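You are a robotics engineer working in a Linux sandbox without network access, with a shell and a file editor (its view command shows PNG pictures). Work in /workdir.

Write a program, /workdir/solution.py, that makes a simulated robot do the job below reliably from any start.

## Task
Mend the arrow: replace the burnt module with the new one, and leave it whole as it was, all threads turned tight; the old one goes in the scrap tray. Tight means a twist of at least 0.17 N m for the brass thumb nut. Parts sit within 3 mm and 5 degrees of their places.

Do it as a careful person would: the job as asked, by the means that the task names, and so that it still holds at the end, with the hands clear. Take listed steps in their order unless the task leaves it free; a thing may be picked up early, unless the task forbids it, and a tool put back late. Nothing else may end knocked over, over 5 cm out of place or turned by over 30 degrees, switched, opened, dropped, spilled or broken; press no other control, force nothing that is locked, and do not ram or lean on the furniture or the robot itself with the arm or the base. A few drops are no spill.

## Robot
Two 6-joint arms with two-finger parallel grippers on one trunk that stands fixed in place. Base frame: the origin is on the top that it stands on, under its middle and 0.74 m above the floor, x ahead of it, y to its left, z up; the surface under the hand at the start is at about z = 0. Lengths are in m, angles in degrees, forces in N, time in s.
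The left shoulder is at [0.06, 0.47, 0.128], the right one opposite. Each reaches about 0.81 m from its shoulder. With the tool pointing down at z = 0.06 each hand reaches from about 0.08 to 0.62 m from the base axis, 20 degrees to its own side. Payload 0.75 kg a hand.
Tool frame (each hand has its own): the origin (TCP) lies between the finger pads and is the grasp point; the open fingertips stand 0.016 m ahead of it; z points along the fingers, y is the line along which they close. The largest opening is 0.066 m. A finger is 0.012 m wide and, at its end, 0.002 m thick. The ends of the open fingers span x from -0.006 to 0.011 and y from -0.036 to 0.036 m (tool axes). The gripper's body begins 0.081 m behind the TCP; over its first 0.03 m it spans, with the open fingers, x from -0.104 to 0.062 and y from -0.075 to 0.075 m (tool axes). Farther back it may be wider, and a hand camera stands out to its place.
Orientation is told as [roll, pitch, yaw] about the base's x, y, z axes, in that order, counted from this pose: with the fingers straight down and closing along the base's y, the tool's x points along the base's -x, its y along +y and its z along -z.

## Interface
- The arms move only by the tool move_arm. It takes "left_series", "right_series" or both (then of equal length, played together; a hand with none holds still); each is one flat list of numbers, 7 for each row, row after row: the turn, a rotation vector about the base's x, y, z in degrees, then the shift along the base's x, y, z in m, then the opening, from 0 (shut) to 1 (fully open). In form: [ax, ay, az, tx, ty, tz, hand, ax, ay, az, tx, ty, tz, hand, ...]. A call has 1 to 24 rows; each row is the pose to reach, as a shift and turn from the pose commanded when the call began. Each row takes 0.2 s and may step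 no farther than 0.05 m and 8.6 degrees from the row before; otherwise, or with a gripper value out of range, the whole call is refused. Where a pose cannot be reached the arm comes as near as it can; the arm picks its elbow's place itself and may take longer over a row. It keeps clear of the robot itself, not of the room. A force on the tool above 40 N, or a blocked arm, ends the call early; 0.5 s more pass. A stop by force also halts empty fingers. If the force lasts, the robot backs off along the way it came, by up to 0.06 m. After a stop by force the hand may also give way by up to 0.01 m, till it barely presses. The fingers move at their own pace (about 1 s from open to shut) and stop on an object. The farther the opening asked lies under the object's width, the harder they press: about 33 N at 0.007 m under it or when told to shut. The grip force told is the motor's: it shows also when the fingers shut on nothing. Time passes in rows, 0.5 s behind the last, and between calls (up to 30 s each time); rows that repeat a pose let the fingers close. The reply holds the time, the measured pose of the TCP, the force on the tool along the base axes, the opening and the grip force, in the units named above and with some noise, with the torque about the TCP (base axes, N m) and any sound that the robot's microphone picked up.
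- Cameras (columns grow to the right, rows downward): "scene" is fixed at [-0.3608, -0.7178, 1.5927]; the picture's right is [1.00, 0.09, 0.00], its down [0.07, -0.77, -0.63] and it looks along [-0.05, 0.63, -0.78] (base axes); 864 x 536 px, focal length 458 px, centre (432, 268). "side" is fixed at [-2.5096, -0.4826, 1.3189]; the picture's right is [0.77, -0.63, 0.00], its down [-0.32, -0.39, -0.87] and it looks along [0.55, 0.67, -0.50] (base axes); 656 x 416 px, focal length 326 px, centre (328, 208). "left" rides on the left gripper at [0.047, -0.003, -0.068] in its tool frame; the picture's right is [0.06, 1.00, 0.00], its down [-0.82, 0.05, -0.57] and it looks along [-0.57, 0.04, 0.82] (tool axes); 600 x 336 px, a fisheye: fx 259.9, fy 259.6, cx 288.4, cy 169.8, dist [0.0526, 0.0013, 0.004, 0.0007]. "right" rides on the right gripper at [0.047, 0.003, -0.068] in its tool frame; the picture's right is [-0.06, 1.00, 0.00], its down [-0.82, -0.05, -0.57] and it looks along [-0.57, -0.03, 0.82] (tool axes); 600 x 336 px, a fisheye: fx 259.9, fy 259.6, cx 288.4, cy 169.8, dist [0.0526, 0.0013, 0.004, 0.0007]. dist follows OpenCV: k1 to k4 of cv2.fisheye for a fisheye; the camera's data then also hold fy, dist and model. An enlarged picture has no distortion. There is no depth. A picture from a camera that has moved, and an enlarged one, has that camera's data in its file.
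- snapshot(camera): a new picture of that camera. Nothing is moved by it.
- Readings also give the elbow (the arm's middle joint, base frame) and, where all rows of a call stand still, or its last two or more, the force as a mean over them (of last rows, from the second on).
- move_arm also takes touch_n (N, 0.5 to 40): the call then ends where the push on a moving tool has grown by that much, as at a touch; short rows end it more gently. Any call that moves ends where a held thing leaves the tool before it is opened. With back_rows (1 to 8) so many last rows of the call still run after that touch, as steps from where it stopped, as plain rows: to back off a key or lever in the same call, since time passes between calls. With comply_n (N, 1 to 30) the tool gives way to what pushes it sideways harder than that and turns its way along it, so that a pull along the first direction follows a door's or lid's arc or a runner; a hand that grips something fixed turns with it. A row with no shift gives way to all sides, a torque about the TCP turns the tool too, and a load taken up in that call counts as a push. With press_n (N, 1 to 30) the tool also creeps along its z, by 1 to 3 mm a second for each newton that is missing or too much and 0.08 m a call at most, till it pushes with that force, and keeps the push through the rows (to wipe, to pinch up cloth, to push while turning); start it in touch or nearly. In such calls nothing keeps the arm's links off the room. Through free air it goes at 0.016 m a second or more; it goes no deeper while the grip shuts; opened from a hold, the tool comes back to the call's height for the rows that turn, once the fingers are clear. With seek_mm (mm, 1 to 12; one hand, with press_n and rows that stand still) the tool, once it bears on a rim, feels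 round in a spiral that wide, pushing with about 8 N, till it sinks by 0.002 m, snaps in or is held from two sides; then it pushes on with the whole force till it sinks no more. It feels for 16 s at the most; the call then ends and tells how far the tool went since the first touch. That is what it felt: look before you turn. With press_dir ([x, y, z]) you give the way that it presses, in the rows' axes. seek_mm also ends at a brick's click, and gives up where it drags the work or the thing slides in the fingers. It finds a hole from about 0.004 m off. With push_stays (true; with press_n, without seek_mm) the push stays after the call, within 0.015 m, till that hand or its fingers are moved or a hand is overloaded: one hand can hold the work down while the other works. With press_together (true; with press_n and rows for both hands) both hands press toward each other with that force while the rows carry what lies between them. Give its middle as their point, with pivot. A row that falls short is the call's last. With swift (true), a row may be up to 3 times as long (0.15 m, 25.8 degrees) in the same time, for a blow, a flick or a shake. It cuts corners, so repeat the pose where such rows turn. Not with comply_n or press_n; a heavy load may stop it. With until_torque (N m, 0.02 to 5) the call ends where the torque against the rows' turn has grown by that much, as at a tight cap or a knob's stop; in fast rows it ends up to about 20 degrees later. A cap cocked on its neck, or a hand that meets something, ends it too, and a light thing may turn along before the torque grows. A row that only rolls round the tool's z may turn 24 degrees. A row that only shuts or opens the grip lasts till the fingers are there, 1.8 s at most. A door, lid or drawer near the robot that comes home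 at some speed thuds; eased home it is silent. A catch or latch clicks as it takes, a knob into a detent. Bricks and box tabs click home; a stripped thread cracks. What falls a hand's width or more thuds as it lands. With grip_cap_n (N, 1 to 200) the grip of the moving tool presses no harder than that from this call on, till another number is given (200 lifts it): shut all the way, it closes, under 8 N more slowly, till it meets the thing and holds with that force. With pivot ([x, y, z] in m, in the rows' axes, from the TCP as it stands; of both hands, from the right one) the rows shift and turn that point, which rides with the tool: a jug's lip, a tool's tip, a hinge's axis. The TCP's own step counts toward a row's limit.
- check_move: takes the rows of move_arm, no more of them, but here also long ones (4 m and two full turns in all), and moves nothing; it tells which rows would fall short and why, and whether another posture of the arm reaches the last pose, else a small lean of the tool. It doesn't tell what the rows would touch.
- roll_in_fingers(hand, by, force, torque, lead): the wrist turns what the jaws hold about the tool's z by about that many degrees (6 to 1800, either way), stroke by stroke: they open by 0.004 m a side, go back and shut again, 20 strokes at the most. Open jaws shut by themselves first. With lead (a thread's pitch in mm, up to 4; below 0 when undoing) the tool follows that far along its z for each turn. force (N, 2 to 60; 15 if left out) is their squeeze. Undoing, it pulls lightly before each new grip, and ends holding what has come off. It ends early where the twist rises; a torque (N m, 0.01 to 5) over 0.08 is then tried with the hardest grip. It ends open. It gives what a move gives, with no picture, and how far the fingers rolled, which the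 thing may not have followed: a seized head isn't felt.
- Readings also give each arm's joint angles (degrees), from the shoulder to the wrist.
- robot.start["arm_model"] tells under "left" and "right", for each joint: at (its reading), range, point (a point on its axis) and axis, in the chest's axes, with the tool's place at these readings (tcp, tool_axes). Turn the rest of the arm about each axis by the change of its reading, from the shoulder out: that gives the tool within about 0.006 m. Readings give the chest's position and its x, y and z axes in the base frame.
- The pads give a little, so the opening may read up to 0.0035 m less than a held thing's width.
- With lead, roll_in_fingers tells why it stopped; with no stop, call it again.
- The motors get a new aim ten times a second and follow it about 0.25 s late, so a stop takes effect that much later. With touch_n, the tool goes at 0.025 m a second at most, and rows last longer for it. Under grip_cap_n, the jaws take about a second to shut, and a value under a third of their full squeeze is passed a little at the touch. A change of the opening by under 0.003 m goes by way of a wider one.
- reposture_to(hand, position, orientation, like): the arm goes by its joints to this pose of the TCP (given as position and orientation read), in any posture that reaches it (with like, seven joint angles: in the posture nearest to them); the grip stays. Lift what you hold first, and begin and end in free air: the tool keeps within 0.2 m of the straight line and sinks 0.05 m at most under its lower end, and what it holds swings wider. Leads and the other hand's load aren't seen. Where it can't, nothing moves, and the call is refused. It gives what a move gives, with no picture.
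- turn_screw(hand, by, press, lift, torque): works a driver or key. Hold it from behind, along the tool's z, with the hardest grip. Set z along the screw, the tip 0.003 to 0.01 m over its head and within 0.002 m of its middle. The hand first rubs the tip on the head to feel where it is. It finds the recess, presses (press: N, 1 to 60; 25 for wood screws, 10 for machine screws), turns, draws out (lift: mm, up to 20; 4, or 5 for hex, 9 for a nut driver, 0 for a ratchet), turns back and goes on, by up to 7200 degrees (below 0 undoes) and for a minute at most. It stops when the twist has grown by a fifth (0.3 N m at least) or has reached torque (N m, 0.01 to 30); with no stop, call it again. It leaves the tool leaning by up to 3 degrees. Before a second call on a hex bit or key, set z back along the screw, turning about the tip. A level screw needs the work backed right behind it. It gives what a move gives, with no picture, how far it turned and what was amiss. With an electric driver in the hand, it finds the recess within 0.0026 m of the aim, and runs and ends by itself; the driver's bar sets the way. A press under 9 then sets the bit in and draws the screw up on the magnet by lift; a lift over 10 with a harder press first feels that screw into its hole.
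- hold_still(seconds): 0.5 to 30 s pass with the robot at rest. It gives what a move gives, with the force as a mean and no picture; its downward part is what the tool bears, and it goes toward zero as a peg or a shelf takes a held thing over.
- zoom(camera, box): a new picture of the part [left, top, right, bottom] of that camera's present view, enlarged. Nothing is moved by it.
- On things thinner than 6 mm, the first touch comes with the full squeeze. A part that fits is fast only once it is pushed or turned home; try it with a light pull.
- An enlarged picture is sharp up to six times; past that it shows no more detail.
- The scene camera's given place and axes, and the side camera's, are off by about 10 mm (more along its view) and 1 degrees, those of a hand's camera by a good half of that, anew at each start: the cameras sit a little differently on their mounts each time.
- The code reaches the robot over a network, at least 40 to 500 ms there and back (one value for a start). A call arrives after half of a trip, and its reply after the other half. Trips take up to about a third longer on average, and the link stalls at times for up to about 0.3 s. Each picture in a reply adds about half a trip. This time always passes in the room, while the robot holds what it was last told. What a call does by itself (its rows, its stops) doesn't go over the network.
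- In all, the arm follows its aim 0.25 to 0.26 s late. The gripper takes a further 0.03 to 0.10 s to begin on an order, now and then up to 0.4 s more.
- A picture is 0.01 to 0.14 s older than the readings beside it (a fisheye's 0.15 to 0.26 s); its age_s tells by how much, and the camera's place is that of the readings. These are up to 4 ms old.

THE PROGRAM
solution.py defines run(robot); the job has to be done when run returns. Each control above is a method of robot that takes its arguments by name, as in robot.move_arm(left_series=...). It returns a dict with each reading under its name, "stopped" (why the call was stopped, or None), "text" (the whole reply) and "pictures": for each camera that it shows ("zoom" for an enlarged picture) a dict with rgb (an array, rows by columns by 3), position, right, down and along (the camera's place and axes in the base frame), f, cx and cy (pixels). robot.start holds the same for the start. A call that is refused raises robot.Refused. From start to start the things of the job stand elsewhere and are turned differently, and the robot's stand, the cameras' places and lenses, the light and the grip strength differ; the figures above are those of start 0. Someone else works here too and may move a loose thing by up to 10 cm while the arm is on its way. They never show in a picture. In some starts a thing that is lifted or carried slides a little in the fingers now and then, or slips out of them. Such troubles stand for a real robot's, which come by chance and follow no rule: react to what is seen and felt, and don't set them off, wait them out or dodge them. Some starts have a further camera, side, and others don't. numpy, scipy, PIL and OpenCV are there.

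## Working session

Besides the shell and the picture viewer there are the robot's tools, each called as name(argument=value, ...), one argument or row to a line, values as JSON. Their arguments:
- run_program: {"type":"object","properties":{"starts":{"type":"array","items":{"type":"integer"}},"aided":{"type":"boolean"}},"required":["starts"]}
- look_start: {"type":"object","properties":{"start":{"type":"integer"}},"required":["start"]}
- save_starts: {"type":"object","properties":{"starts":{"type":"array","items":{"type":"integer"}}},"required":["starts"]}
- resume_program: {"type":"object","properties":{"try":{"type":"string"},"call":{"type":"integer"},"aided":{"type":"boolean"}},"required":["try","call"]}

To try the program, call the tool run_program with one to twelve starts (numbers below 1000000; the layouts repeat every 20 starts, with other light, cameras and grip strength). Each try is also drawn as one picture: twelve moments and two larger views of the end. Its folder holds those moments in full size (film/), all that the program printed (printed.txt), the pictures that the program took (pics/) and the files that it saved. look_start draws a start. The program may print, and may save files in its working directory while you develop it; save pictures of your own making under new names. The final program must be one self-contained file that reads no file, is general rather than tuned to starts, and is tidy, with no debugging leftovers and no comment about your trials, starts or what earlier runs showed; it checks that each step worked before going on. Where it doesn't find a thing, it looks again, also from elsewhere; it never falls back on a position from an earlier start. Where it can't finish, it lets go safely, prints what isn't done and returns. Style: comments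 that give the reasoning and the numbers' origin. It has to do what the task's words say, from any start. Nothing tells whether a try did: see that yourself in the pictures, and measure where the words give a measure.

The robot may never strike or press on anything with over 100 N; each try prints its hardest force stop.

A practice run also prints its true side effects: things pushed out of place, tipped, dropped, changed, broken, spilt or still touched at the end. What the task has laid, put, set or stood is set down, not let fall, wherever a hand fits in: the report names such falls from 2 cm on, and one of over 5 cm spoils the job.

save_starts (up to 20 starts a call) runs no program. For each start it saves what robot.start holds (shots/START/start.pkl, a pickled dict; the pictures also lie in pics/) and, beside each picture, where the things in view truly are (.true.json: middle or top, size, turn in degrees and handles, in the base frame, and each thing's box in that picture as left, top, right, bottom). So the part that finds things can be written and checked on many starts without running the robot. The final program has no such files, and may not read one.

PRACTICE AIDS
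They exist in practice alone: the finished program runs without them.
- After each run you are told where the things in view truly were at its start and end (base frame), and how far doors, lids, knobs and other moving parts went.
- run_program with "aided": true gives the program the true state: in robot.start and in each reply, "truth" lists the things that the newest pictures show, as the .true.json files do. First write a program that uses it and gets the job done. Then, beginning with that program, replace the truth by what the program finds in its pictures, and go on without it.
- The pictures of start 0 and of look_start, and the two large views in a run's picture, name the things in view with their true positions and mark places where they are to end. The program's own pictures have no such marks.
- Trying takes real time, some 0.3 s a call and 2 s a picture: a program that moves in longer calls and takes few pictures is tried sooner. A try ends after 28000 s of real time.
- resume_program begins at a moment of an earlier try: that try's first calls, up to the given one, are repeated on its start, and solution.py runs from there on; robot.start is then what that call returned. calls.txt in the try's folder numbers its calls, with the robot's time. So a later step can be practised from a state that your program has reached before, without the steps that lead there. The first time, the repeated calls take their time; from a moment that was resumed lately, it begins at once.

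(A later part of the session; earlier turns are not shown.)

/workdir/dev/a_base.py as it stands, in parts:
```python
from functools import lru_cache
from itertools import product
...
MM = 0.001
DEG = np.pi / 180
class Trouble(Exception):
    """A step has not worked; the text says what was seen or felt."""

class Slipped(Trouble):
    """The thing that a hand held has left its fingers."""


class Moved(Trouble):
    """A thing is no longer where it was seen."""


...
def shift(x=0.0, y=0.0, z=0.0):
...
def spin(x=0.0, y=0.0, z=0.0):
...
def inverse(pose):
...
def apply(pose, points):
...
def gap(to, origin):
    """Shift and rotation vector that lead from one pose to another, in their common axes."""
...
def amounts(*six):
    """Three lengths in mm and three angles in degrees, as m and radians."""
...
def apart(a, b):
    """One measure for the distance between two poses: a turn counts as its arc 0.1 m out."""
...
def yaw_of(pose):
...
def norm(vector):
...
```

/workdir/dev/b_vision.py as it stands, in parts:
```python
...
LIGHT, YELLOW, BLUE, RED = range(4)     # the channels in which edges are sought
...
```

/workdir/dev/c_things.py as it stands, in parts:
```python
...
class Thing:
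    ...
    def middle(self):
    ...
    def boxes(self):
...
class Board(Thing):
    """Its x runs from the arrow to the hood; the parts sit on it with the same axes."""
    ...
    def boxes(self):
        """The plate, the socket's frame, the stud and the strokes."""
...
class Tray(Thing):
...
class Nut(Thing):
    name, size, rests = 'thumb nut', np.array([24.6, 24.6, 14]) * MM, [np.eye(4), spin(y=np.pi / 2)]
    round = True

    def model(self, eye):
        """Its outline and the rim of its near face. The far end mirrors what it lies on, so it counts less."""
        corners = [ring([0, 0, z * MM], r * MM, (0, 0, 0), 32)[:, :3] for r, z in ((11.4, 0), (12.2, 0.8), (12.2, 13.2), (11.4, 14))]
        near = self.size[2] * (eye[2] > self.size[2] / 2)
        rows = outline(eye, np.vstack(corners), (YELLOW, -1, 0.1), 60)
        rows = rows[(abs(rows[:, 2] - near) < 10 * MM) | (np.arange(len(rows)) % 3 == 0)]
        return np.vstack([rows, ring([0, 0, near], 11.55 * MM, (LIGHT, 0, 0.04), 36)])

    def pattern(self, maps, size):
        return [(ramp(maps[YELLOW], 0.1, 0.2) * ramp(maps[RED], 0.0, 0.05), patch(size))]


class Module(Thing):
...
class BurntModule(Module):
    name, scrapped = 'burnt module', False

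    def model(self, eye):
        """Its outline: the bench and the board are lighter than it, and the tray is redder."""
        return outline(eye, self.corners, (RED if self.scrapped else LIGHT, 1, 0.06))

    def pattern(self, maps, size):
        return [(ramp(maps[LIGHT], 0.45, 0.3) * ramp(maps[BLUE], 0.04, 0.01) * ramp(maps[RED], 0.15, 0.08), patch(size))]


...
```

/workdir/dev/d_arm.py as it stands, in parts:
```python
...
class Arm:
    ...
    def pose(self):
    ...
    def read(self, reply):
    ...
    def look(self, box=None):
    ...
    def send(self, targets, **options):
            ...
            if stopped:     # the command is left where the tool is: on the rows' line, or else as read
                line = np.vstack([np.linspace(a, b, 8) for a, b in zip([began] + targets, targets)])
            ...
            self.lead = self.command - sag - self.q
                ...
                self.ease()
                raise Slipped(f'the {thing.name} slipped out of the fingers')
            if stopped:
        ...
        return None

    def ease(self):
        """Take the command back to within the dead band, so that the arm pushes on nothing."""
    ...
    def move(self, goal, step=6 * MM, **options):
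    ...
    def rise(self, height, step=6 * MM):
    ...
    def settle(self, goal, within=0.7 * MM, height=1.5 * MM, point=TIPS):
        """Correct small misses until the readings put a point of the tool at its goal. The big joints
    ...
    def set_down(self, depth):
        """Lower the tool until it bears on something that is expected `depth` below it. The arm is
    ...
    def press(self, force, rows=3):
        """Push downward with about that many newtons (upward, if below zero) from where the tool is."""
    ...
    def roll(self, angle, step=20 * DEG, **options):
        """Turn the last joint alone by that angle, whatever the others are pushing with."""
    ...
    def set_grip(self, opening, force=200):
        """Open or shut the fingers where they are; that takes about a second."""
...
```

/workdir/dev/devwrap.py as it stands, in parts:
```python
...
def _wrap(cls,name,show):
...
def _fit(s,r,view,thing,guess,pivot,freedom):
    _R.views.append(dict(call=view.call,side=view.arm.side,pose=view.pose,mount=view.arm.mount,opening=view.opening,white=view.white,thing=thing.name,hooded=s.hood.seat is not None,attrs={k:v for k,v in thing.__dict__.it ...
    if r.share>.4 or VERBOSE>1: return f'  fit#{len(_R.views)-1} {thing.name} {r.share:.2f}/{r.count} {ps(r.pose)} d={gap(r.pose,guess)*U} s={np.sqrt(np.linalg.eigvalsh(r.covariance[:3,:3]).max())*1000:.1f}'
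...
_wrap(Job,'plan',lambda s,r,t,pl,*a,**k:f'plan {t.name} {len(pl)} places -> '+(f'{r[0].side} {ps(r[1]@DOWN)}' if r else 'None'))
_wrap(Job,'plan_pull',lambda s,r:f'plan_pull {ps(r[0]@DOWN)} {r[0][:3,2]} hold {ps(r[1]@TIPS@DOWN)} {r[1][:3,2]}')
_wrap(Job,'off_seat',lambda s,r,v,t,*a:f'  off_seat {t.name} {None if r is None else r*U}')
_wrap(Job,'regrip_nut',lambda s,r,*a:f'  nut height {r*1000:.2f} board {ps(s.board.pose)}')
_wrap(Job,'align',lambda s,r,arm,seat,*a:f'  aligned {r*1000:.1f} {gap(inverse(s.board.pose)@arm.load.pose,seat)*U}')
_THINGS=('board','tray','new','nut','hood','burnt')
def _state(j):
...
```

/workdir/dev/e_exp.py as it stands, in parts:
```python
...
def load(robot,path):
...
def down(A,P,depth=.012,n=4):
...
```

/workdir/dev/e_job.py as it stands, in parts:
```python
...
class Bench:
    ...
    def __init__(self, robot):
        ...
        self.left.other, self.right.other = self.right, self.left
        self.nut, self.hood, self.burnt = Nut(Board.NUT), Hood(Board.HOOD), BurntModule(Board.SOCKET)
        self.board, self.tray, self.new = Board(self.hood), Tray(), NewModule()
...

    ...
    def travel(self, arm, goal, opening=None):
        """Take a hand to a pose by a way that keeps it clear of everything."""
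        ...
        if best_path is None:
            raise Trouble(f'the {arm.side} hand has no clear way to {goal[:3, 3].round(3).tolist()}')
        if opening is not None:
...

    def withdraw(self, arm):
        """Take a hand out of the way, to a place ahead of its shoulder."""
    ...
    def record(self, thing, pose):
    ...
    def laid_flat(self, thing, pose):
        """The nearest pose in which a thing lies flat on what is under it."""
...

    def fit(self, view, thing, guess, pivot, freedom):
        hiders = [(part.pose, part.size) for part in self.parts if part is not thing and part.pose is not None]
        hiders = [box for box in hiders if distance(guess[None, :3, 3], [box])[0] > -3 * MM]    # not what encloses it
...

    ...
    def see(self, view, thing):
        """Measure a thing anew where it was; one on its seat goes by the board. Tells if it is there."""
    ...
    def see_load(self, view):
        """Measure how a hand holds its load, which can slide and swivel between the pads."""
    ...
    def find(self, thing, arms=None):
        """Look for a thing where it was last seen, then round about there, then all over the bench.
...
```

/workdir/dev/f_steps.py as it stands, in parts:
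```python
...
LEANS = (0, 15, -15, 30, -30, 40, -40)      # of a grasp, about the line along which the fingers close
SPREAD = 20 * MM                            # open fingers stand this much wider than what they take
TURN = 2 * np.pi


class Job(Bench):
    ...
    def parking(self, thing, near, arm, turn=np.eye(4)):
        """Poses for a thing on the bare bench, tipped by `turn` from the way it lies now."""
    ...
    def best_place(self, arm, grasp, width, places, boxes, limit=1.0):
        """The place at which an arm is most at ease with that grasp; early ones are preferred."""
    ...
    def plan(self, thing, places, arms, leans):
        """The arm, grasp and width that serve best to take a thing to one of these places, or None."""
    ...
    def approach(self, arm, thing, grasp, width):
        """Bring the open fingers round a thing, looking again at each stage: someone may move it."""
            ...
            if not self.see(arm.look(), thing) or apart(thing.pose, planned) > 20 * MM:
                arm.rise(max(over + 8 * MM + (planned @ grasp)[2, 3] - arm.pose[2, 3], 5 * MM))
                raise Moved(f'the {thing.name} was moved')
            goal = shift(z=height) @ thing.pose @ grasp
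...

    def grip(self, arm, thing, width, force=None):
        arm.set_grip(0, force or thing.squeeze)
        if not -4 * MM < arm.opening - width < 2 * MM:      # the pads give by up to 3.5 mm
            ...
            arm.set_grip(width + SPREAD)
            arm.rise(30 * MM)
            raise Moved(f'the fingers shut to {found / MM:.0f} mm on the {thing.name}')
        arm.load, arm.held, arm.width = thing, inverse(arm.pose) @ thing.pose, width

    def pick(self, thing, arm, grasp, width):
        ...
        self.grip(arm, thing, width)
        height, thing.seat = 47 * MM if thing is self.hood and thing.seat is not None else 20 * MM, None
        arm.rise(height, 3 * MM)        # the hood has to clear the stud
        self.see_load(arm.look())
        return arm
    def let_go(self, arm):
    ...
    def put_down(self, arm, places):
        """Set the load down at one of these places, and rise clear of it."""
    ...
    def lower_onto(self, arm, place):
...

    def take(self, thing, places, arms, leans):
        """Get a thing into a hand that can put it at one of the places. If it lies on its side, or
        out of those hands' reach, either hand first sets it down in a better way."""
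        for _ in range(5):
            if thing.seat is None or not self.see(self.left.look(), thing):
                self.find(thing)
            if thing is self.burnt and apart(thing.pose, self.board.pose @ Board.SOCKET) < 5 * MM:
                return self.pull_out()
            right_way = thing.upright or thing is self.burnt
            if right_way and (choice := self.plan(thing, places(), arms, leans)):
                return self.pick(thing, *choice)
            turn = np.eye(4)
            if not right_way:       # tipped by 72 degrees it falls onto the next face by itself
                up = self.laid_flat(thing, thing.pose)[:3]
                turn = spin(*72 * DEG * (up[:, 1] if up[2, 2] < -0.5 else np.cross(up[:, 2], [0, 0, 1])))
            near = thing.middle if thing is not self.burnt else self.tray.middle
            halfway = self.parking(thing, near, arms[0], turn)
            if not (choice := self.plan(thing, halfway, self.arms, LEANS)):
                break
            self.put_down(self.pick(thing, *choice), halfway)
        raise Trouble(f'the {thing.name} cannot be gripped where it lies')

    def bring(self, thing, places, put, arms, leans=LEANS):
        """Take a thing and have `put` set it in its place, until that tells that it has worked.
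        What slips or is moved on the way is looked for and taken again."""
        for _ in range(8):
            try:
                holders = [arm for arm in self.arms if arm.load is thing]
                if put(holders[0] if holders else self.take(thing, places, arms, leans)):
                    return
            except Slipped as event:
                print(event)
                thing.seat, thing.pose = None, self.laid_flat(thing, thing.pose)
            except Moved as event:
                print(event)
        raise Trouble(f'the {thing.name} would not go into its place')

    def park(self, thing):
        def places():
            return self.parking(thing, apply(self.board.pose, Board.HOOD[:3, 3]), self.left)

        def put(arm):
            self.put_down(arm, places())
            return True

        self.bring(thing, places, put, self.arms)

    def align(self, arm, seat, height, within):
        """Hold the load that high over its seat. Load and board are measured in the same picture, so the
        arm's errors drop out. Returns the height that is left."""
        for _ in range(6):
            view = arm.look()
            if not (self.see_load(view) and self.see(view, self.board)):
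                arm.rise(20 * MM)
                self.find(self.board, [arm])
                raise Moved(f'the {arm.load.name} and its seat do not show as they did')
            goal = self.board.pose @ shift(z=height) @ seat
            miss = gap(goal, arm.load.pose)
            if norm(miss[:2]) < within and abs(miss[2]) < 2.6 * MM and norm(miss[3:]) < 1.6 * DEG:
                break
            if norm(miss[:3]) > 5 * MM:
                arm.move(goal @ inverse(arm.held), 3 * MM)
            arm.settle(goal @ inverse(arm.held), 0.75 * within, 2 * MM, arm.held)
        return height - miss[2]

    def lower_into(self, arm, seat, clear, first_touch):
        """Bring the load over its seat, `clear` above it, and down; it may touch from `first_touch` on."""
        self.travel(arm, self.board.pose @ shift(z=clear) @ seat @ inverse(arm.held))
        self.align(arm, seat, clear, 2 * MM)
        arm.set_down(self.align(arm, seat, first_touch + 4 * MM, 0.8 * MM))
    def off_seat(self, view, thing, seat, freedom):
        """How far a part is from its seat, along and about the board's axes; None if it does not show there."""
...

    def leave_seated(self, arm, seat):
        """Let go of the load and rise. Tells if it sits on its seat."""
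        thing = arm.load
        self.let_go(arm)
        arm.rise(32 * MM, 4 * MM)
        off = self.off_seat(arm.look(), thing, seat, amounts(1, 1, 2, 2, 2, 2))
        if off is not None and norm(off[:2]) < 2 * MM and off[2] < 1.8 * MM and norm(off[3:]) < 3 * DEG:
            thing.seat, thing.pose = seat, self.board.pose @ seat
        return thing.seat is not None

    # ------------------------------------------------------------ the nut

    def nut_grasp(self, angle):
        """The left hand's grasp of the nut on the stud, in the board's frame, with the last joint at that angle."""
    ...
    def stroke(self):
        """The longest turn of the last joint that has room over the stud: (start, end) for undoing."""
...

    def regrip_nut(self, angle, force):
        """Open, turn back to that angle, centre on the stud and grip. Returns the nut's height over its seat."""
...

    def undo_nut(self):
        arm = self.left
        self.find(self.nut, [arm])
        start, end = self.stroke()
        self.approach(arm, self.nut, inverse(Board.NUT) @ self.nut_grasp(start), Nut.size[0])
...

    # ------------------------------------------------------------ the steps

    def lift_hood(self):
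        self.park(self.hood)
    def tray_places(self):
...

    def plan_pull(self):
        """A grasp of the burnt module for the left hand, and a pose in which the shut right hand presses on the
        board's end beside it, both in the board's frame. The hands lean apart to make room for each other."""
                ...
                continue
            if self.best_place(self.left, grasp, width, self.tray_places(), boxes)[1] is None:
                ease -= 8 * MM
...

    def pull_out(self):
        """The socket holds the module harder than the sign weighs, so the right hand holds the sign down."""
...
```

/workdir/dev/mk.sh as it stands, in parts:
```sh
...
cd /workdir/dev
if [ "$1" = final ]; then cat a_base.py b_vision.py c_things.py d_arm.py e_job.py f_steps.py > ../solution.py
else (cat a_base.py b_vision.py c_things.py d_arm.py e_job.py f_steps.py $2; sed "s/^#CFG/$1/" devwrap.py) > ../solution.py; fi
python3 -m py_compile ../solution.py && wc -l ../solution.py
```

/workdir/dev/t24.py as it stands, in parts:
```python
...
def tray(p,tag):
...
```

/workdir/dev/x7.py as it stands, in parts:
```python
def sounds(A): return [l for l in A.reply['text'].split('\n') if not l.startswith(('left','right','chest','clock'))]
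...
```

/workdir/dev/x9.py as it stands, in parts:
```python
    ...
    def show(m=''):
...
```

View /workdir/pics/fit.png

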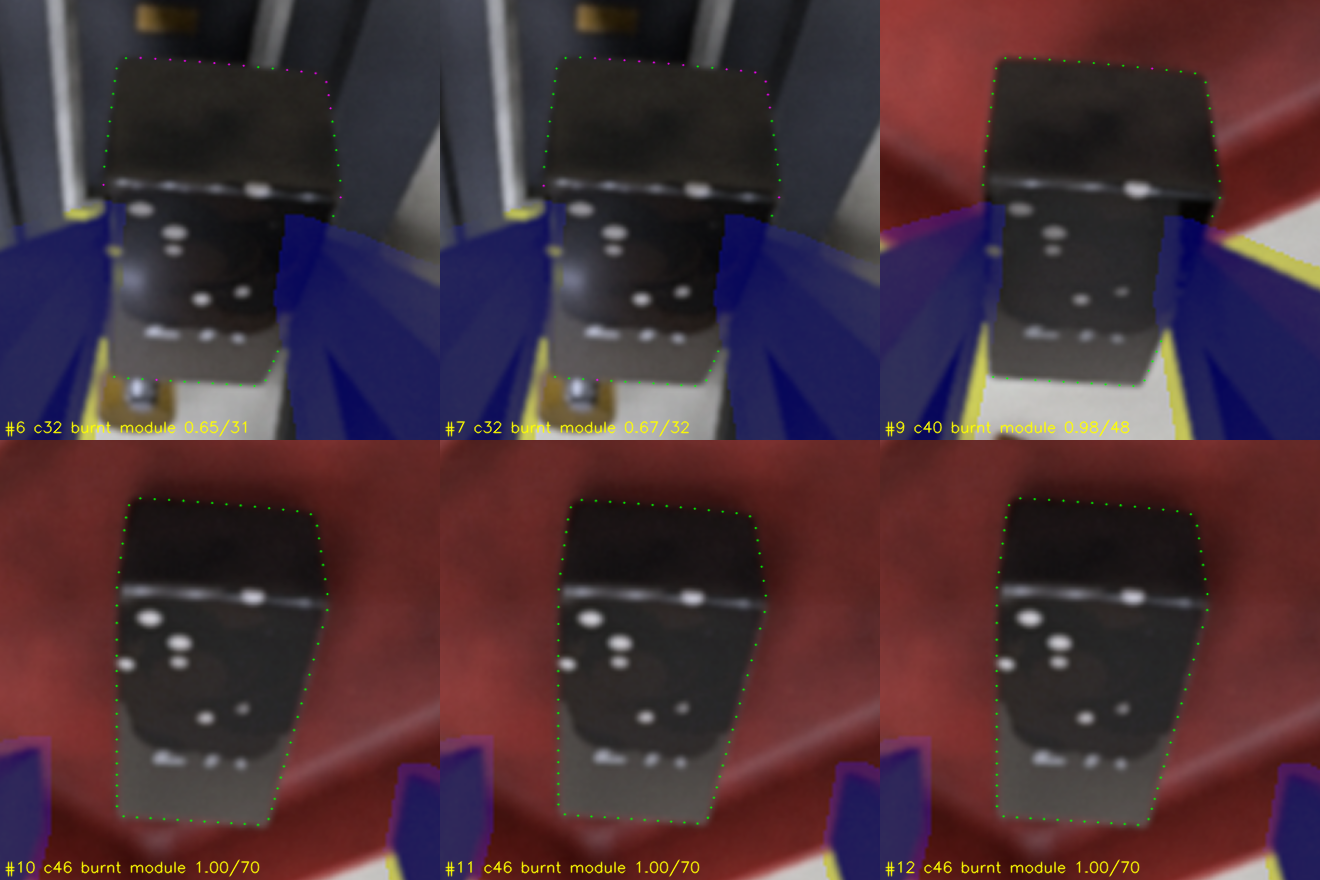

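```bash
cd /workdir/dev; cp f_steps.py old_f.py; python3 - <<'EOF'
def sub(f,a,b):
    s=open(f).read(); assert s.count(a)==1,(f,a,s.count(a)); open(f,'w').write(s.replace(a,b))
def between(f,a,b,new):
    s=open(f).read(); i=s.index(a); j=s.index(b,i) if b else len(s); open(f,'w').write(s[:i]+new+s[j:])
sub('c_things.py',"name, scrapped = 'burnt module', False","name, in_tray = 'burnt module', False")
sub('c_things.py',"RED if self.scrapped else LIGHT","RED if self.in_tray else LIGHT")
sub('c_things.py',"    round = True\n","    round, PITCH, THREAD = True, 1 * MM, 6.2 * MM       # it comes off the stud after rising that far\n")
sub('devwrap.py',"('scrapped',)","('in_tray',)")
sub('e_job.py','''    def fit(self, view, thing, guess, pivot, freedom):
''','''    def in_tray(self, pose):
        x, y, z = apply(inverse(self.tray.pose) @ pose, [0, 0, Module.size[2] / 2])
        return abs(x) < Tray.size[0] / 2 - 10 * MM and abs(y) < Tray.size[1] / 2 - 10 * MM and z < 30 * MM

    def fit(self, view, thing, guess, pivot, freedom):
        if thing is self.burnt:
            thing.in_tray = self.in_tray(guess)
''')
between('a_base.py','class Slipped(','class Moved(','')
sub('d_arm.py',"raise Slipped(","raise Trouble(")
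F='f_steps.py'
sub(F,'''                arm.rise(max(over + 8 * MM + (planned @ grasp)[2, 3] - arm.pose[2, 3], 5 * MM))
''','')
sub(F,'''    def grip(self, arm, thing, width, force=None):
        arm.set_grip(0, force or thing.squeeze)''','''    def grip(self, arm, thing, width):
        arm.set_grip(0, thing.squeeze)''')
sub(F,'''            arm.rise(30 * MM)
            raise Moved(f'the fingers shut''','''            raise Trouble(f'the fingers shut''')
sub(F,'''        height, thing.seat = 47 * MM if thing is self.hood and thing.seat is not None else 20 * MM, None
        arm.rise(height, 3 * MM)        # the hood has to clear the stud
''','''        on_sign, thing.seat = thing is self.hood and thing.pose[2, 3] > 6 * MM, None
        arm.rise(47 * MM if on_sign else 20 * MM, 3 * MM)       # the hood has to clear the stud
''')
between(F,'    def take(self','    def park(self','''    def take(self, thing, places, arms, leans):
        """Get a thing into a hand that can put it at one of the places. If it lies on its side, or
        out of those hands' reach, either hand first sets it down in a better way."""
        for _ in range(6):
            if thing.seat is None or not self.see(self.left.look(), thing):
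                self.find(thing)
            on_board = apply(inverse(self.board.pose), thing.middle)
            if thing is self.nut and norm(on_board[:2] - Board.NUT[:2, 3]) < 4 * MM:
                return self.unscrew()
            if isinstance(thing, Module) and norm(on_board - apply(Board.SOCKET, [0, 0, Module.size[2] / 2])) < 4 * MM:
                return self.pull_out(thing)
            right_way = thing.upright or thing is self.burnt
            if right_way and (choice := self.plan(thing, places(), arms, leans)):
                return self.pick(thing, *choice)
            turn = np.eye(4)
            if not right_way:       # tipped by 72 degrees it falls onto the next face by itself
                up = self.laid_flat(thing, thing.pose)[:3]
                turn = spin(*72 * DEG * (up[:, 1] if up[2, 2] < -0.5 else np.cross(up[:, 2], [0, 0, 1])))
            near = thing.middle if thing is not self.burnt else self.tray.middle
            halfway = self.parking(thing, near, arms[0], turn)
            if not (choice := self.plan(thing, halfway, self.arms, LEANS)):
                break
            self.put_down(self.pick(thing, *choice), halfway)
        raise Trouble(f'the {thing.name} cannot be gripped where it lies')

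    def recover(self):
        """After a mishap: stop pushing, let go of what is still fast on the sign, and rise clear."""
        for arm in self.arms:
            arm.ease()
            if arm.load and arm.load.seat is not None:
                self.let_go(arm)
            if arm.pose[2, 3] < 0.075:
                arm.rise(30 * MM, 4 * MM)
        for part in self.parts:
            if part.seat is None and part.pose is not None and all(arm.load is not part for arm in self.arms):
                part.pose = self.laid_flat(part, part.pose)

    def bring(self, thing, places, put, arms, leans=LEANS):
        """Take a thing and have `put` set it in its place and check it there. After a slip, a
        thing that was moved or a check that failed, it is looked for and taken again."""
        for attempt in range(8):
            try:
                if attempt:
                    self.recover()
                holder = next((arm for arm in self.arms if arm.load is thing), None)
                if holder and holder not in arms:
                    self.put_down(holder, self.parking(thing, thing.middle, arms[0]))
                return put(holder if holder in arms else self.take(thing, places, arms, leans))
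            except Trouble as trouble:
                print(f'Trying again: {trouble}.')
        raise Trouble(f'the {thing.name} would not go into its place')

''')
between(F,'    def park(self','    def lower_into(self','''    def park(self, thing):
        def places():
            return self.parking(thing, apply(self.board.pose, Board.HOOD[:3, 3]), self.left)

        self.bring(thing, places, lambda arm: self.put_down(arm, places()), self.arms)

    def over_seat(self, arm, seat):
        """How far the load is from its seat, along and about the board's axes, or None if they do not show.
        Both are measured in the same picture, so the arm's errors drop out."""
        view = arm.look()
        if self.see_load(view) and self.see(view, self.board):
            return gap(inverse(self.board.pose) @ arm.pose @ arm.held, seat)
        return None

    def align(self, arm, seat, height, within):
        """Hold the load that high over its seat. Returns the height at which it came to rest."""
        for _ in range(6):
            over = self.over_seat(arm, seat)
            if over is None:
                arm.rise(20 * MM)
                self.find(self.board, [arm])
                raise Moved(f'the {arm.load.name} and its seat do not show as they did')
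            miss = over - [0, 0, height, 0, 0, 0]
            if norm(miss[:2]) < within and abs(miss[2]) < 2.6 * MM and norm(miss[3:]) < 1.6 * DEG:
                break
            goal = self.board.pose @ shift(z=height) @ seat @ inverse(arm.held)
            if norm(miss[:3]) > 5 * MM:
                arm.move(goal, 3 * MM)
            arm.settle(goal, 0.75 * within, 2 * MM, arm.held)
        return over[2]

''')
between(F,'    def leave_seated(self','    # ------------------------------------------------------------ the nut','''    def leave_seated(self, arm, seat):
        """Let go of the load, rise, and see that it sits on its seat."""
        thing = arm.load
        self.let_go(arm)
        arm.rise(32 * MM, 4 * MM)
        off = self.off_seat(arm.look(), thing, seat, amounts(1, 1, 2, 2, 2, 2))
        if off is None or norm(off[:2]) > 2.5 * MM or off[2] > 1.8 * MM or norm(off[3:]) > 4 * DEG:
            raise Trouble(f'the {thing.name} does not sit on its seat')
        thing.seat, thing.pose = seat, self.board.pose @ seat

''')
between(F,'    def regrip_nut(self','    # ------------------------------------------------------------ the steps','''    def regrip_nut(self, angle):
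        """Open, turn back to that angle, centre on the stud and grip. Returns the nut's height over its seat."""
        arm, nut = self.left, self.nut
        if arm.load:
            self.let_go(arm)
        arm.roll(angle - arm.q[5])
        arm.ease()
        off = self.off_seat(arm.look(), nut, nut.seat, amounts(0.5, 0.5, 1.5, 0.5, 0.5, 0.1))
        if off is None:
            nut.seat = None
            raise Moved('the thumb nut does not show on the stud')
        nut.seat = shift(z=off[2]) @ nut.seat
        self.record(self.board, self.board.pose)
        height = nut.seat[2, 3] - Board.NUT[2, 3]
        arm.settle(self.board.pose @ shift(z=height) @ self.nut_grasp(arm.q[5]))
        self.grip(arm, nut, Nut.size[0])
        return height

    def unscrew(self):
        """Turn the nut off the stud, stroke by stroke, and end with it in the left hand."""
        arm, nut = self.left, self.nut
        risen = np.clip((inverse(self.board.pose @ Board.NUT) @ nut.pose)[2, 3], 0, Nut.THREAD)
        nut.seat = shift(z=risen) @ Board.NUT
        self.find(nut, [arm])
        start, end = self.stroke()
        self.approach(arm, nut, inverse(Board.NUT) @ self.nut_grasp(start), Nut.size[0])
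        for _ in range(int(12 * TURN / abs(end - start))):
            height = self.regrip_nut(start)
            if height < 0.3 * MM:       # pressed onto the bench, the loose sign stays put while the nut breaks free
                arm.press(5)
                arm.roll(np.sign(end - start) * 40 * DEG, 4 * DEG)
                arm.ease()
            arm.roll(end - arm.q[5])
            # A nut that has come free drops back by a pitch at each turn, so the last turns are counted.
            risen = (height if height < Nut.THREAD - 1.7 * MM else max(risen, height)) + Nut.PITCH * abs(end - start) / TURN
            if risen > Nut.THREAD + 0.6 * MM:
                arm.ease()
                held = arm.pose
                arm.rise(7 * MM, 2 * MM)
                over = self.over_seat(arm, Board.NUT)
                if over is not None and over[2] > Nut.THREAD + 1.5 * MM:        # the sign has stayed behind
                    nut.seat = None
                    arm.rise(8 * MM, 2 * MM)
                    return arm
                arm.move(held, 2 * MM)
        raise Trouble('the thumb nut does not come off the stud')

    def screw_down(self, start, end):
        """Run the nut down the stud and tighten it. Returns the greatest twist."""
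        arm, way, span = self.left, np.sign(end - start), abs(end - start)
        running, pulls = [arm.torque[2]], []
        for _ in range(int(12 * TURN / span) + 4):
            height = self.regrip_nut(start)
            easy = min(span, (height - 0.7 * MM) / Nut.PITCH * TURN)       # heights are good to about 0.3 mm
            if easy > 0 and not pulls:
                if arm.roll(way * easy, until_torque=0.15):
                    raise Trouble('the thumb nut binds before it is down')
                running.append(arm.torque[2])
            # Once the nut bears, the twist builds up within 20 degrees. Then the pads slip, and would
            # walk off the nut if the stroke went on for long; so it ends after 50 degrees.
            twists = []
            while way * (end - arm.q[5]) > 10 * DEG and len(twists) < 5:
                if not twists and pulls or len(twists) == 1 and not pulls:
                    arm.press(5)
                arm.roll(way * 10 * DEG, 4 * DEG)
                twist = arm.torque[2] - np.median(running)      # the joint's own friction shows in the reading
                if twists or pulls or twist > 0.1:
                    twists.append(twist)
            if max(twists, default=0) > 0.15:
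                pulls.append(max(twists))
            if len(pulls) > 3 or len(pulls) > 1 and max(pulls) > 1.5 * TIGHT:
                return max(pulls)
        raise Trouble('the thumb nut does not come tight')

''')
sub(F,"TURN = 2 * np.pi\n","TURN = 2 * np.pi\nTIGHT = 0.17                                # N m, as the task gives it\n")
sub(F,'''    def lift_hood(self):''','''    def undo_nut(self):
        self.park(self.nut)

    def lift_hood(self):''')
sub(F,'''    def plan_pull(self):
        """A grasp of the burnt module for''','''    def plan_pull(self, module):
        """A grasp of the module in the socket for''')
s=open(F).read(); i=s.index('    def plan_pull'); j=s.index('    def pull_out')
t=s[i:j].replace('self.burnt','module').replace("if self.best_place(self.left","if module is self.burnt and self.best_place(self.left")
open(F,'w').write(s[:i]+t+s[j:])
between(F,'    def pull_out(self',None,'''    def pull_out(self, module):
        """The socket holds a module harder than the sign weighs, so the right hand holds the sign down."""
        left, right = self.arms
        turned = abs(yaw_of(inverse(self.board.pose) @ module.pose)) > np.pi / 2
        module.seat = Board.SOCKET @ spin(z=np.pi * turned)
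        self.record(self.board, self.board.pose)
        grasp, hold = self.plan_pull(module)
        self.withdraw(left)
        self.travel(right, self.board.pose @ shift(z=45 * MM) @ hold, 0)
        try:
            for height in (20 * MM, 10 * MM):
                if not self.see(right.look(), self.board):
                    raise Moved('the sign was moved')
                right.move(self.board.pose @ shift(z=height) @ hold)
                right.settle(self.board.pose @ shift(z=height) @ hold, 1.5 * MM, 3 * MM)
            right.set_down(right.pose[2, 3] - (self.board.pose @ hold)[2, 3] - 4 * MM)     # a corner of the tip touches first
            right.press(15)
            right.pressing = True
            self.approach(left, module, grasp, Module.size[0])
            self.grip(left, module, Module.size[0])
            seated = left.pose[2, 3]
            for force in range(2, 21, 2):
                left.press(-force)
                if left.pose[2, 3] - seated > 6 * MM:       # the socket is 5 mm deep
                    break
            else:
                raise Trouble(f'the {module.name} stays in the socket')
            module.seat = None
            left.ease()
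            left.rise(seated + 22 * MM - left.pose[2, 3], 3 * MM)
            self.see_load(left.look())
        except Trouble:
            left.ease()
            raise
        finally:
            right.ease()
            right.move(shift(z=10 * MM) @ right.pose @ shift(z=-25 * MM))
            self.withdraw(right)
        return left

    def scrap_module(self):
        def put(arm):
            place = self.best_place(arm, inverse(arm.held), arm.width, self.tray_places(), self.boxes(self.burnt))[1]
            if place is None:
                self.put_down(arm, self.parking(self.burnt, self.tray.middle, arm.other))
                return put(self.take(self.burnt, self.tray_places, self.arms, LEANS))
            self.travel(arm, shift(z=45 * MM) @ place @ inverse(arm.held))
            planned = self.tray.pose
            if not self.see(arm.look(), self.tray):
                self.find(self.tray)
            if apart(self.tray.pose, planned) > 12 * MM:
                raise Moved('the scrap tray was moved')
            if not self.lower_onto(arm, place):
                self.find(self.burnt)
            if not self.in_tray(self.burnt.pose):
                raise Trouble('the burnt module is not in the scrap tray')

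        self.bring(self.burnt, self.tray_places, put, self.arms)

    def fit_module(self):
        def put(arm):
            self.sounds.clear()
            self.lower_into(arm, Board.SOCKET, 20 * MM, 5 * MM)
            for force in (8, 14, 20):
                if 'snap' not in self.sounds:
                    arm.press(force)
            if 'snap' not in self.sounds and (over := self.over_seat(arm, Board.SOCKET)) is not None and over[2] > 1 * MM:
                raise Trouble('the new module has not snapped home')
            self.leave_seated(arm, Board.SOCKET)

        self.bring(self.new, lambda: [self.board.pose @ Board.SOCKET], put, [self.left])

    def fit_hood(self):
        def put(arm):
            self.lower_into(arm, Board.HOOD, 47 * MM, 7 * MM)
            arm.press(6)
            if (over := self.over_seat(arm, Board.HOOD)) is not None and over[2] > 2 * MM:
                raise Trouble('the hood has not gone all the way down')
            self.leave_seated(arm, Board.HOOD)

        self.bring(self.hood, lambda: [self.board.pose @ Board.HOOD], put, [self.left])

    def fit_nut(self):
        free = shift(z=Nut.THREAD) @ Board.NUT

        def put(arm):
            end, start = self.stroke()
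            self.lower_into(arm, free @ spin(z=yaw_of(self.nut_grasp(start) @ arm.held)), 16 * MM, 1 * MM)
            arm.roll(end - arm.q[5], until_torque=0.15)
            over = self.over_seat(arm, free)
            if over is not None and (norm(over[:2]) > 2.5 * MM or over[2] > 0.3 * MM):
                raise Trouble("the thumb nut stands on the stud's end")
            self.nut.seat = shift(z=-0.8 * MM) @ free
            twist = self.screw_down(start, end)
            self.leave_seated(arm, Board.NUT)
            return twist

        def places():
            return [self.board.pose @ free @ spin(z=yaw * DEG) for yaw in range(0, 360, 45)]

        twist = self.bring(self.nut, places, put, [self.left], (0,))
        if twist < TIGHT:
            raise Trouble(f'the fingers slip on the thumb nut at a twist of {twist:.2f} N m')

    def clear_hands(self):
        for arm in self.arms:
            self.withdraw(arm)

    def give_up(self):
        """Set down whatever the hands hold, and take them away."""
        with suppress(Trouble, self.robot.Refused):
            self.recover()
        for arm in self.arms:
            with suppress(Trouble, self.robot.Refused):
                if arm.load:
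                    self.put_down(arm, self.parking(arm.load, arm.load.middle, arm))
            with suppress(Trouble, self.robot.Refused):
                if arm.load:        # with no free place in reach, it goes down where it is
                    arm.set_down(arm.load.middle[2] - apply(self.laid_flat(arm.load, arm.load.pose), [0, 0, arm.load.size[2] / 2])[2])
                    self.let_go(arm)
                    arm.rise(40 * MM)
                self.withdraw(arm)


STEPS = [(Job.survey, 'finding the things'), (Job.undo_nut, 'taking off the thumb nut'), (Job.lift_hood, 'taking off the hood'),
         (Job.scrap_module, 'putting the burnt module in the scrap tray'), (Job.fit_module, 'fitting the new module'),
         (Job.fit_hood, 'putting the hood back'), (Job.fit_nut, 'tightening the thumb nut'), (Job.clear_hands, 'clearing the hands')]


def run(robot):
    job = Job(robot)
    for done, (step, _) in enumerate(STEPS):
        try:
            step(job)
        except (Trouble, robot.Refused) as trouble:
            job.give_up()
            print(f'Stopped: {trouble}. Not done:', '; '.join(words for _, words in STEPS[done:]) + '.')
            return
    print('The arrow is mended.')
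''')
sub('a_base.py','from functools','from contextlib import suppress\nfrom functools')
D='devwrap.py'
sub(D,"lambda s,r:f'plan_pull","lambda s,r,m:f'plan_pull")
sub(D,"_THINGS=(","_wrap(Job,'over_seat',lambda s,r,arm,seat:f'  over_seat {None if r is None else r*U}')\n_wrap(Job,'screw_down',lambda s,r,*a:f'TWIST {r:.2f}')\n_wrap(Job,'stroke',lambda s,r:f'stroke {np.array(r)/DEG}')\n_THINGS=(")
sub(D,"_wrap(Job,'align',lambda s,r,arm,seat,*a:f'  aligned {r*1000:.1f} {gap(inverse(s.board.pose)@arm.load.pose,seat)*U}')\n","")
EOF
./mk.sh ""
```

```text
1863 ../solution.py
```

run_program(
  starts=[2,15],
  aided=true,
)

```text
start 2: the program ran to its end; ended at 937 s after 480 calls; force stops 1, the hardest at 40 N; side effects: none; picture: runs/033_start2/film.png
truly, at the start (base frame, m): arrow sign board middle [0.275, 0.147, 0.024], turned -102.0 degrees; grey hood middle [0.259, 0.074, 0.026], turned -102.0 degrees; new module middle [0.257, -0.024, 0.01], turned -171.0 degrees; brass thumb nut middle [0.235, 0.079, 0.047], turned -102.0 degrees; scrap tray top [0.345, -0.115, 0.004], turned -90.0 degrees; scrap tray middle [0.345, -0.115, 0.012], turned -90.0 degrees; arrow sign leaflet middle [0.538, 0.051, 0.133], turned -96.0 degrees; blue neon vee middle [0.295, -0.315, 0.008], turned -86.0 degrees; orange neon curl middle [0.392, -0.34, 0.008], turned -98.0 degrees; long blue neon stroke middle [0.195, -0.315, 0.008], turned -93.0 degrees; yellow neon reel middle [0.545, 0.405, 0.018], turned -138.0 degrees
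truly, at the end (base frame, m): arrow sign board middle [0.285, 0.179, 0.024], turned -111.0 degrees; grey hood middle [0.259, 0.109, 0.026], turned -111.0 degrees; new module middle [0.273, 0.104, 0.022], turned -111.0 degrees; brass thumb nut middle [0.235, 0.118, 0.047], turned 19.0 degrees; burnt module middle [0.345, -0.111, 0.014], turned 58.0 degrees; scrap tray top [0.345, -0.115, 0.004], turned -90.0 degrees; marked clear plate middle [0.27, -0.53, 0.005], turned -90.0 degrees; blue neon vee middle [0.295, -0.315, 0.008], turned -86.0 degrees; long blue neon stroke middle [0.195, -0.315, 0.008], turned -93.0 degrees; orange neon curl middle [0.392, -0.34, 0.008], turned -98.0 degrees; orange neon arc middle [0.225, 0.714, 0.008], turned -180.0 degrees; cocktail sign leaflet middle [0.569, -0.53, 0.133], turned -90.0 degrees; yellow neon reel middle [0.545, 0.405, 0.018], turned -138.0 degrees; scrap tray middle [0.345, -0.115, 0.012], turned -90.0 degrees; orange neon reel middle [0.575, 0.69, 0.018], turned -138.0 degrees
-136.3 lead -2.41 F [ 2.3 -6.9 -0.4] T [ 0.21 -0.08  0.35] op 0.0235 
[465]   fit#150 sign 0.94/235 (286.9,174.7,0.7,y-110.9,t0.1) d=[ 2.35  5.92  0.69  0.11  0.07 -1.87] s=0.2 
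[465]   fit#151 thumb nut 0.95/77 (236.8,113.4,40.6,y-110.9,t0.1) d=[-0.07 -0.11 -0.76  0.02 -0.05 -0.  ] s=0.5 
[465]   off_seat thumb nut [ 0.13 -0.02 -0.76  0.04  0.04 -0.  ] 
[468]   settle [ 0.52  0.   -0.53 -0.28  0.69 -0.18] 
[469] GRIP thumb nut left 0.0238 (237.3,113.8,61.3,y82.8,t0.8) 
[469]   nut height -0.05 board (286.9,174.7,0.7,y-110.9,t0.1) 
[470]   press left 5 -> (237.5,113.9,61.4,y82.8,t0.9) F [ 0.8 -0.1  7.3] other [-0.1 -0.7  0. ] 
[471]   roll -10 -> (237.6,113.9,60.8,y73.1,t1.0) J6 132.0 lead -0.07 F [ 1.8 -4.4  8.7] T [ 0.04 -0.1   0.26] op 0.0235 
[472]   roll -10 -> (237.5,113.4,60.7,y63.5,t1.2) J6 122.2 lead -0.29 F [ 1.6 -2.4  7.5] T [ 0.07 -0.1   0.5 ] op 0.0235 
[473]   roll -10 -> (236.6,112.2,60.8,y53.8,t1.8) J6 112.2 lead -0.22 F [-1.4 -0.3  4.9] T [-0.17 -0.18  0.48] op 0.0238 
[474]   roll -10 -> (234.5,111.1,60.8,y43.2,t2.1) J6 101.5 lead 0.42 F [ 0.1 -1.9  7. ] T [-0.22 -0.03  0.31] op 0.0235 
[475]   roll -10 -> (234.0,111.2,60.9,y33.0,t2.1) J6 91.3 lead 0.59 F [-0.6 -1.3  5.3] T [-0.11 -0.13  0.37] op 0.0235 
[475] TWIST 0.33 <4s>
[479]   fit#152 sign 0.94/246 (286.8,175.0,1.1,y-111.0,t0.4) d=[-0.08  0.22  1.07  0.32 -0.16 -0.16] s=0.3 
[479]   fit#153 thumb nut 0.76/61 (236.5,113.7,40.0,y-111.1,t0.3) d=[ 0.09  0.03 -0.63 -0.35  0.48 -0.04] s=1.0 
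[479]   off_seat thumb nut [-0.06  0.07 -0.63 -0.32 -0.5  -0.04] 
[479] CHECKPOINT 6 fit_nut [('arrow sig', [0.285, 0.179, 0.024], -111.0, 0), ('grey hood', [0.259, 0.109, 0.026], -111.0, 0), ('new modul', [0.273, 0.104, 0.022], -111.0, 0), ('brass thu', [0.235, 0.118, 0.047], 19.0, 0), ('burnt mod', [0.345, -0.111, 0.014], 58.0, 0), ('marked cl', [0.27, -0.53, 0.005], -90.0, 0), ('scrap tra', [0.345, -0.115, 0.012], -90.0, 0)]
[479] ===== clear_hands
[480] travel left (260.0,446.3,220.0,y0.0,t0.0) miss [ 0.16 -1.03  1.3   0.6   1.4   1.11] q [  7. -28. 118.  -3.  95.   5.] sag [-0.46 -1.51  1.14 -0.99 -2.38 -0.23] 
[480] CHECKPOINT 7 clear_hands [('arrow sig', [0.285, 0.179, 0.024], -111.0, 0), ('grey hood', [0.259, 0.109, 0.026], -111.0, 0), ('new modul', [0.273, 0.104, 0.022], -111.0, 0), ('brass thu', [0.235, 0.118, 0.047], 19.0, 0), ('burnt mod', [0.345, -0.111, 0.014], 58.0, 0), ('marked cl', [0.27, -0.53, 0.005], -90.0, 0), ('scrap tra', [0.345, -0.115, 0.012], -90.0, 0)]
The arrow is mended.

start 15: the program ran to its end; ended at 594 s after 269 calls; force stops 0; side effects: none; picture: runs/033_start15/film.png
truly, at the start (base frame, m): arrow sign board middle [0.153, 0.023, 0.024], turned -92.0 degrees; grey hood middle [0.151, -0.052, 0.026], turned -92.0 degrees; new module middle [0.369, 0.169, 0.01], turned -3.0 degrees; brass thumb nut middle [0.126, -0.052, 0.047], turned -92.0 degrees; scrap tray top [0.345, -0.115, 0.004], turned -90.0 degrees; scrap tray middle [0.345, -0.115, 0.012], turned -90.0 degrees; blue neon vee middle [0.294, -0.315, 0.008], turned -86.0 degrees; orange neon curl middle [0.391, -0.34, 0.008], turned -98.0 degrees; arrow sign leaflet middle [0.539, -0.041, 0.133], turned -89.0 degrees; long blue neon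 stroke middle [0.195, -0.315, 0.008], turned -93.0 degrees; marked clear plate middle [0.27, -0.53, 0.005], turned -90.0 degrees; cocktail sign leaflet middle [0.569, -0.53, 0.133], turned -90.0 degrees; yellow neon reel middle [0.545, 0.405, 0.018], turned -138.0 degrees
truly, at the end (base frame, m): arrow sign board middle [0.153, 0.022, 0.024], turned -91.0 degrees; grey hood middle [0.292, 0.107, 0.014], turned -91.0 degrees; new module middle [0.369, 0.169, 0.01], turned -3.0 degrees; brass thumb nut middle [0.276, 0.007, 0.007], turned -101.0 degrees; burnt module middle [0.231, 0.185, 0.01], turned -46.0 degrees; scrap tray top [0.345, -0.115, 0.004], turned -90.0 degrees; marked clear plate middle [0.27, -0.53, 0.005], turned -90.0 degrees; blue neon vee middle [0.294, -0.315, 0.008], turned -86.0 degrees; long blue neon stroke middle [0.195, -0.315, 0.008], turned -93.0 degrees; orange neon curl middle [0.391, -0.34, 0.008], turned -98.0 degrees; cocktail sign leaflet middle [0.569, -0.53, 0.133], turned -90.0 degrees; gel glue bottle middle [0.385, -0.725, 0.061], turned -90.0 degrees; orange neon arc middle [0.225, 0.714, 0.008], turned 180.0 degrees; yellow neon reel middle [0.545, 0.405, 0.018], turned -138.0 degrees; scrap tray middle [0.345, -0.115, 0.012], turned -90.0 degrees
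.1] 
[252]   press left -6 -> (172.8,-61.2,43.9,y-2.3,t20.3) F [ 2.9 -7.2 -3.5] other [-0.3 -0.9 21.8] 
[255]   fit#86 burnt module 0.82/37 (168.6,-60.4,30.3,y-91.9,t1.3) d=[-0.59 -0.05  0.05  0.05  1.04  0.01] s=0.5 
[255]   fit#87 burnt module 0.80/36 (168.2,-60.3,30.5,y-91.9,t3.0) d=[-1.01 -0.04  0.3   0.06  2.82 -0.01] s=0.6 
[255]   held True [  5.25  -0.05 -23.58] tilt 19.4 
[259] travel right (260.0,-446.6,220.0,y0.0,t0.0) miss [ 4.33 -6.8  -0.36 -2.17  0.   -2.12] q [  6. -29. 119.   2.  90.  12.] sag [-0.06  0.38  0.62 -0.03 -1.23  0.31] 
Trying again: the left hand has no clear way to [0.348, -0.12, 0.073].
Trying again: the left hand has no clear way to [0.348, -0.12, 0.073].
Trying again: the left hand has no clear way to [0.348, -0.12, 0.073].
Trying again: the left hand has no clear way to [0.348, -0.12, 0.073].
Trying again: the left hand has no clear way to [0.348, -0.12, 0.073].
Trying again: the left hand has no clear way to [0.348, -0.12, 0.073].
Trying again: the left hand has no clear way to [0.348, -0.12, 0.073].
Trying again: the left hand has no clear way to [0.348, -0.12, 0.073].
Traceback (most recent call last):
  File "solution.py", line 1854, in g
    try: f(job)
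         ~^^^^^
  File "solution.py", line 1693, in scrap_module
    self.bring(self.burnt, self.tray_places, put, self.arms)
    ~~~~~~~~~~^^^^^^^^^^^^^^^^^^^^^^^^^^^^^^^^^^^^^^^^^^^^^^
  File "solution.py", line 1441, in bring
    raise Trouble(f'the {thing.name} would not go into its place')
<run_path>.Trouble: the burnt module would not go into its place
[261] travel left (242.0,182.0,54.0,y42.9,t19.4) miss [ 2.42  0.57  9.24 -0.58 -1.1   0.27] q [ 46.   5. 120.  20.  60.  76.] sag [ 0.07  0.45 -0.01  0.58 -1.23 -0.56] 
[262]   fit#88 burnt module 0.98/44 (243.0,180.5,39.5,y-46.5,t1.2) d=[ 0.1   0.18  0.32 -0.07  0.08  0.07] s=0.4 
[262]   held True [  5.33   0.01 -23.21] tilt 19.3 
[264]   set_down 5.8 -> (241.7,181.2,24.3,y42.6,t19.4) F [ 1.5  2.  13.6] load (239.8,179.3,0.7,y-47.0,t0.3) 
[268]   fit#89 burnt module 0.97/68 (239.6,178.9,0.3,y-46.7,t0.0) d=[-0.05  0.03  0.33 -0.02  0.03  0.19] s=0.5 
[269] travel left (260.0,446.4,220.0,y0.0,t0.0) miss [ 2.61 -2.33  3.9  -0.41 -0.27 -0.18] q [  6. -30. 119.  -2.  94.   6.] sag [-0.15  0.01  1.01  0.02 -1.8  -0.14] 
Stopped: the burnt module would not go into its place. Not done: putting the burnt module in the scrap tray; fitting the new module; putting the hood back; tightening the thumb nut; clearing the hands.
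```

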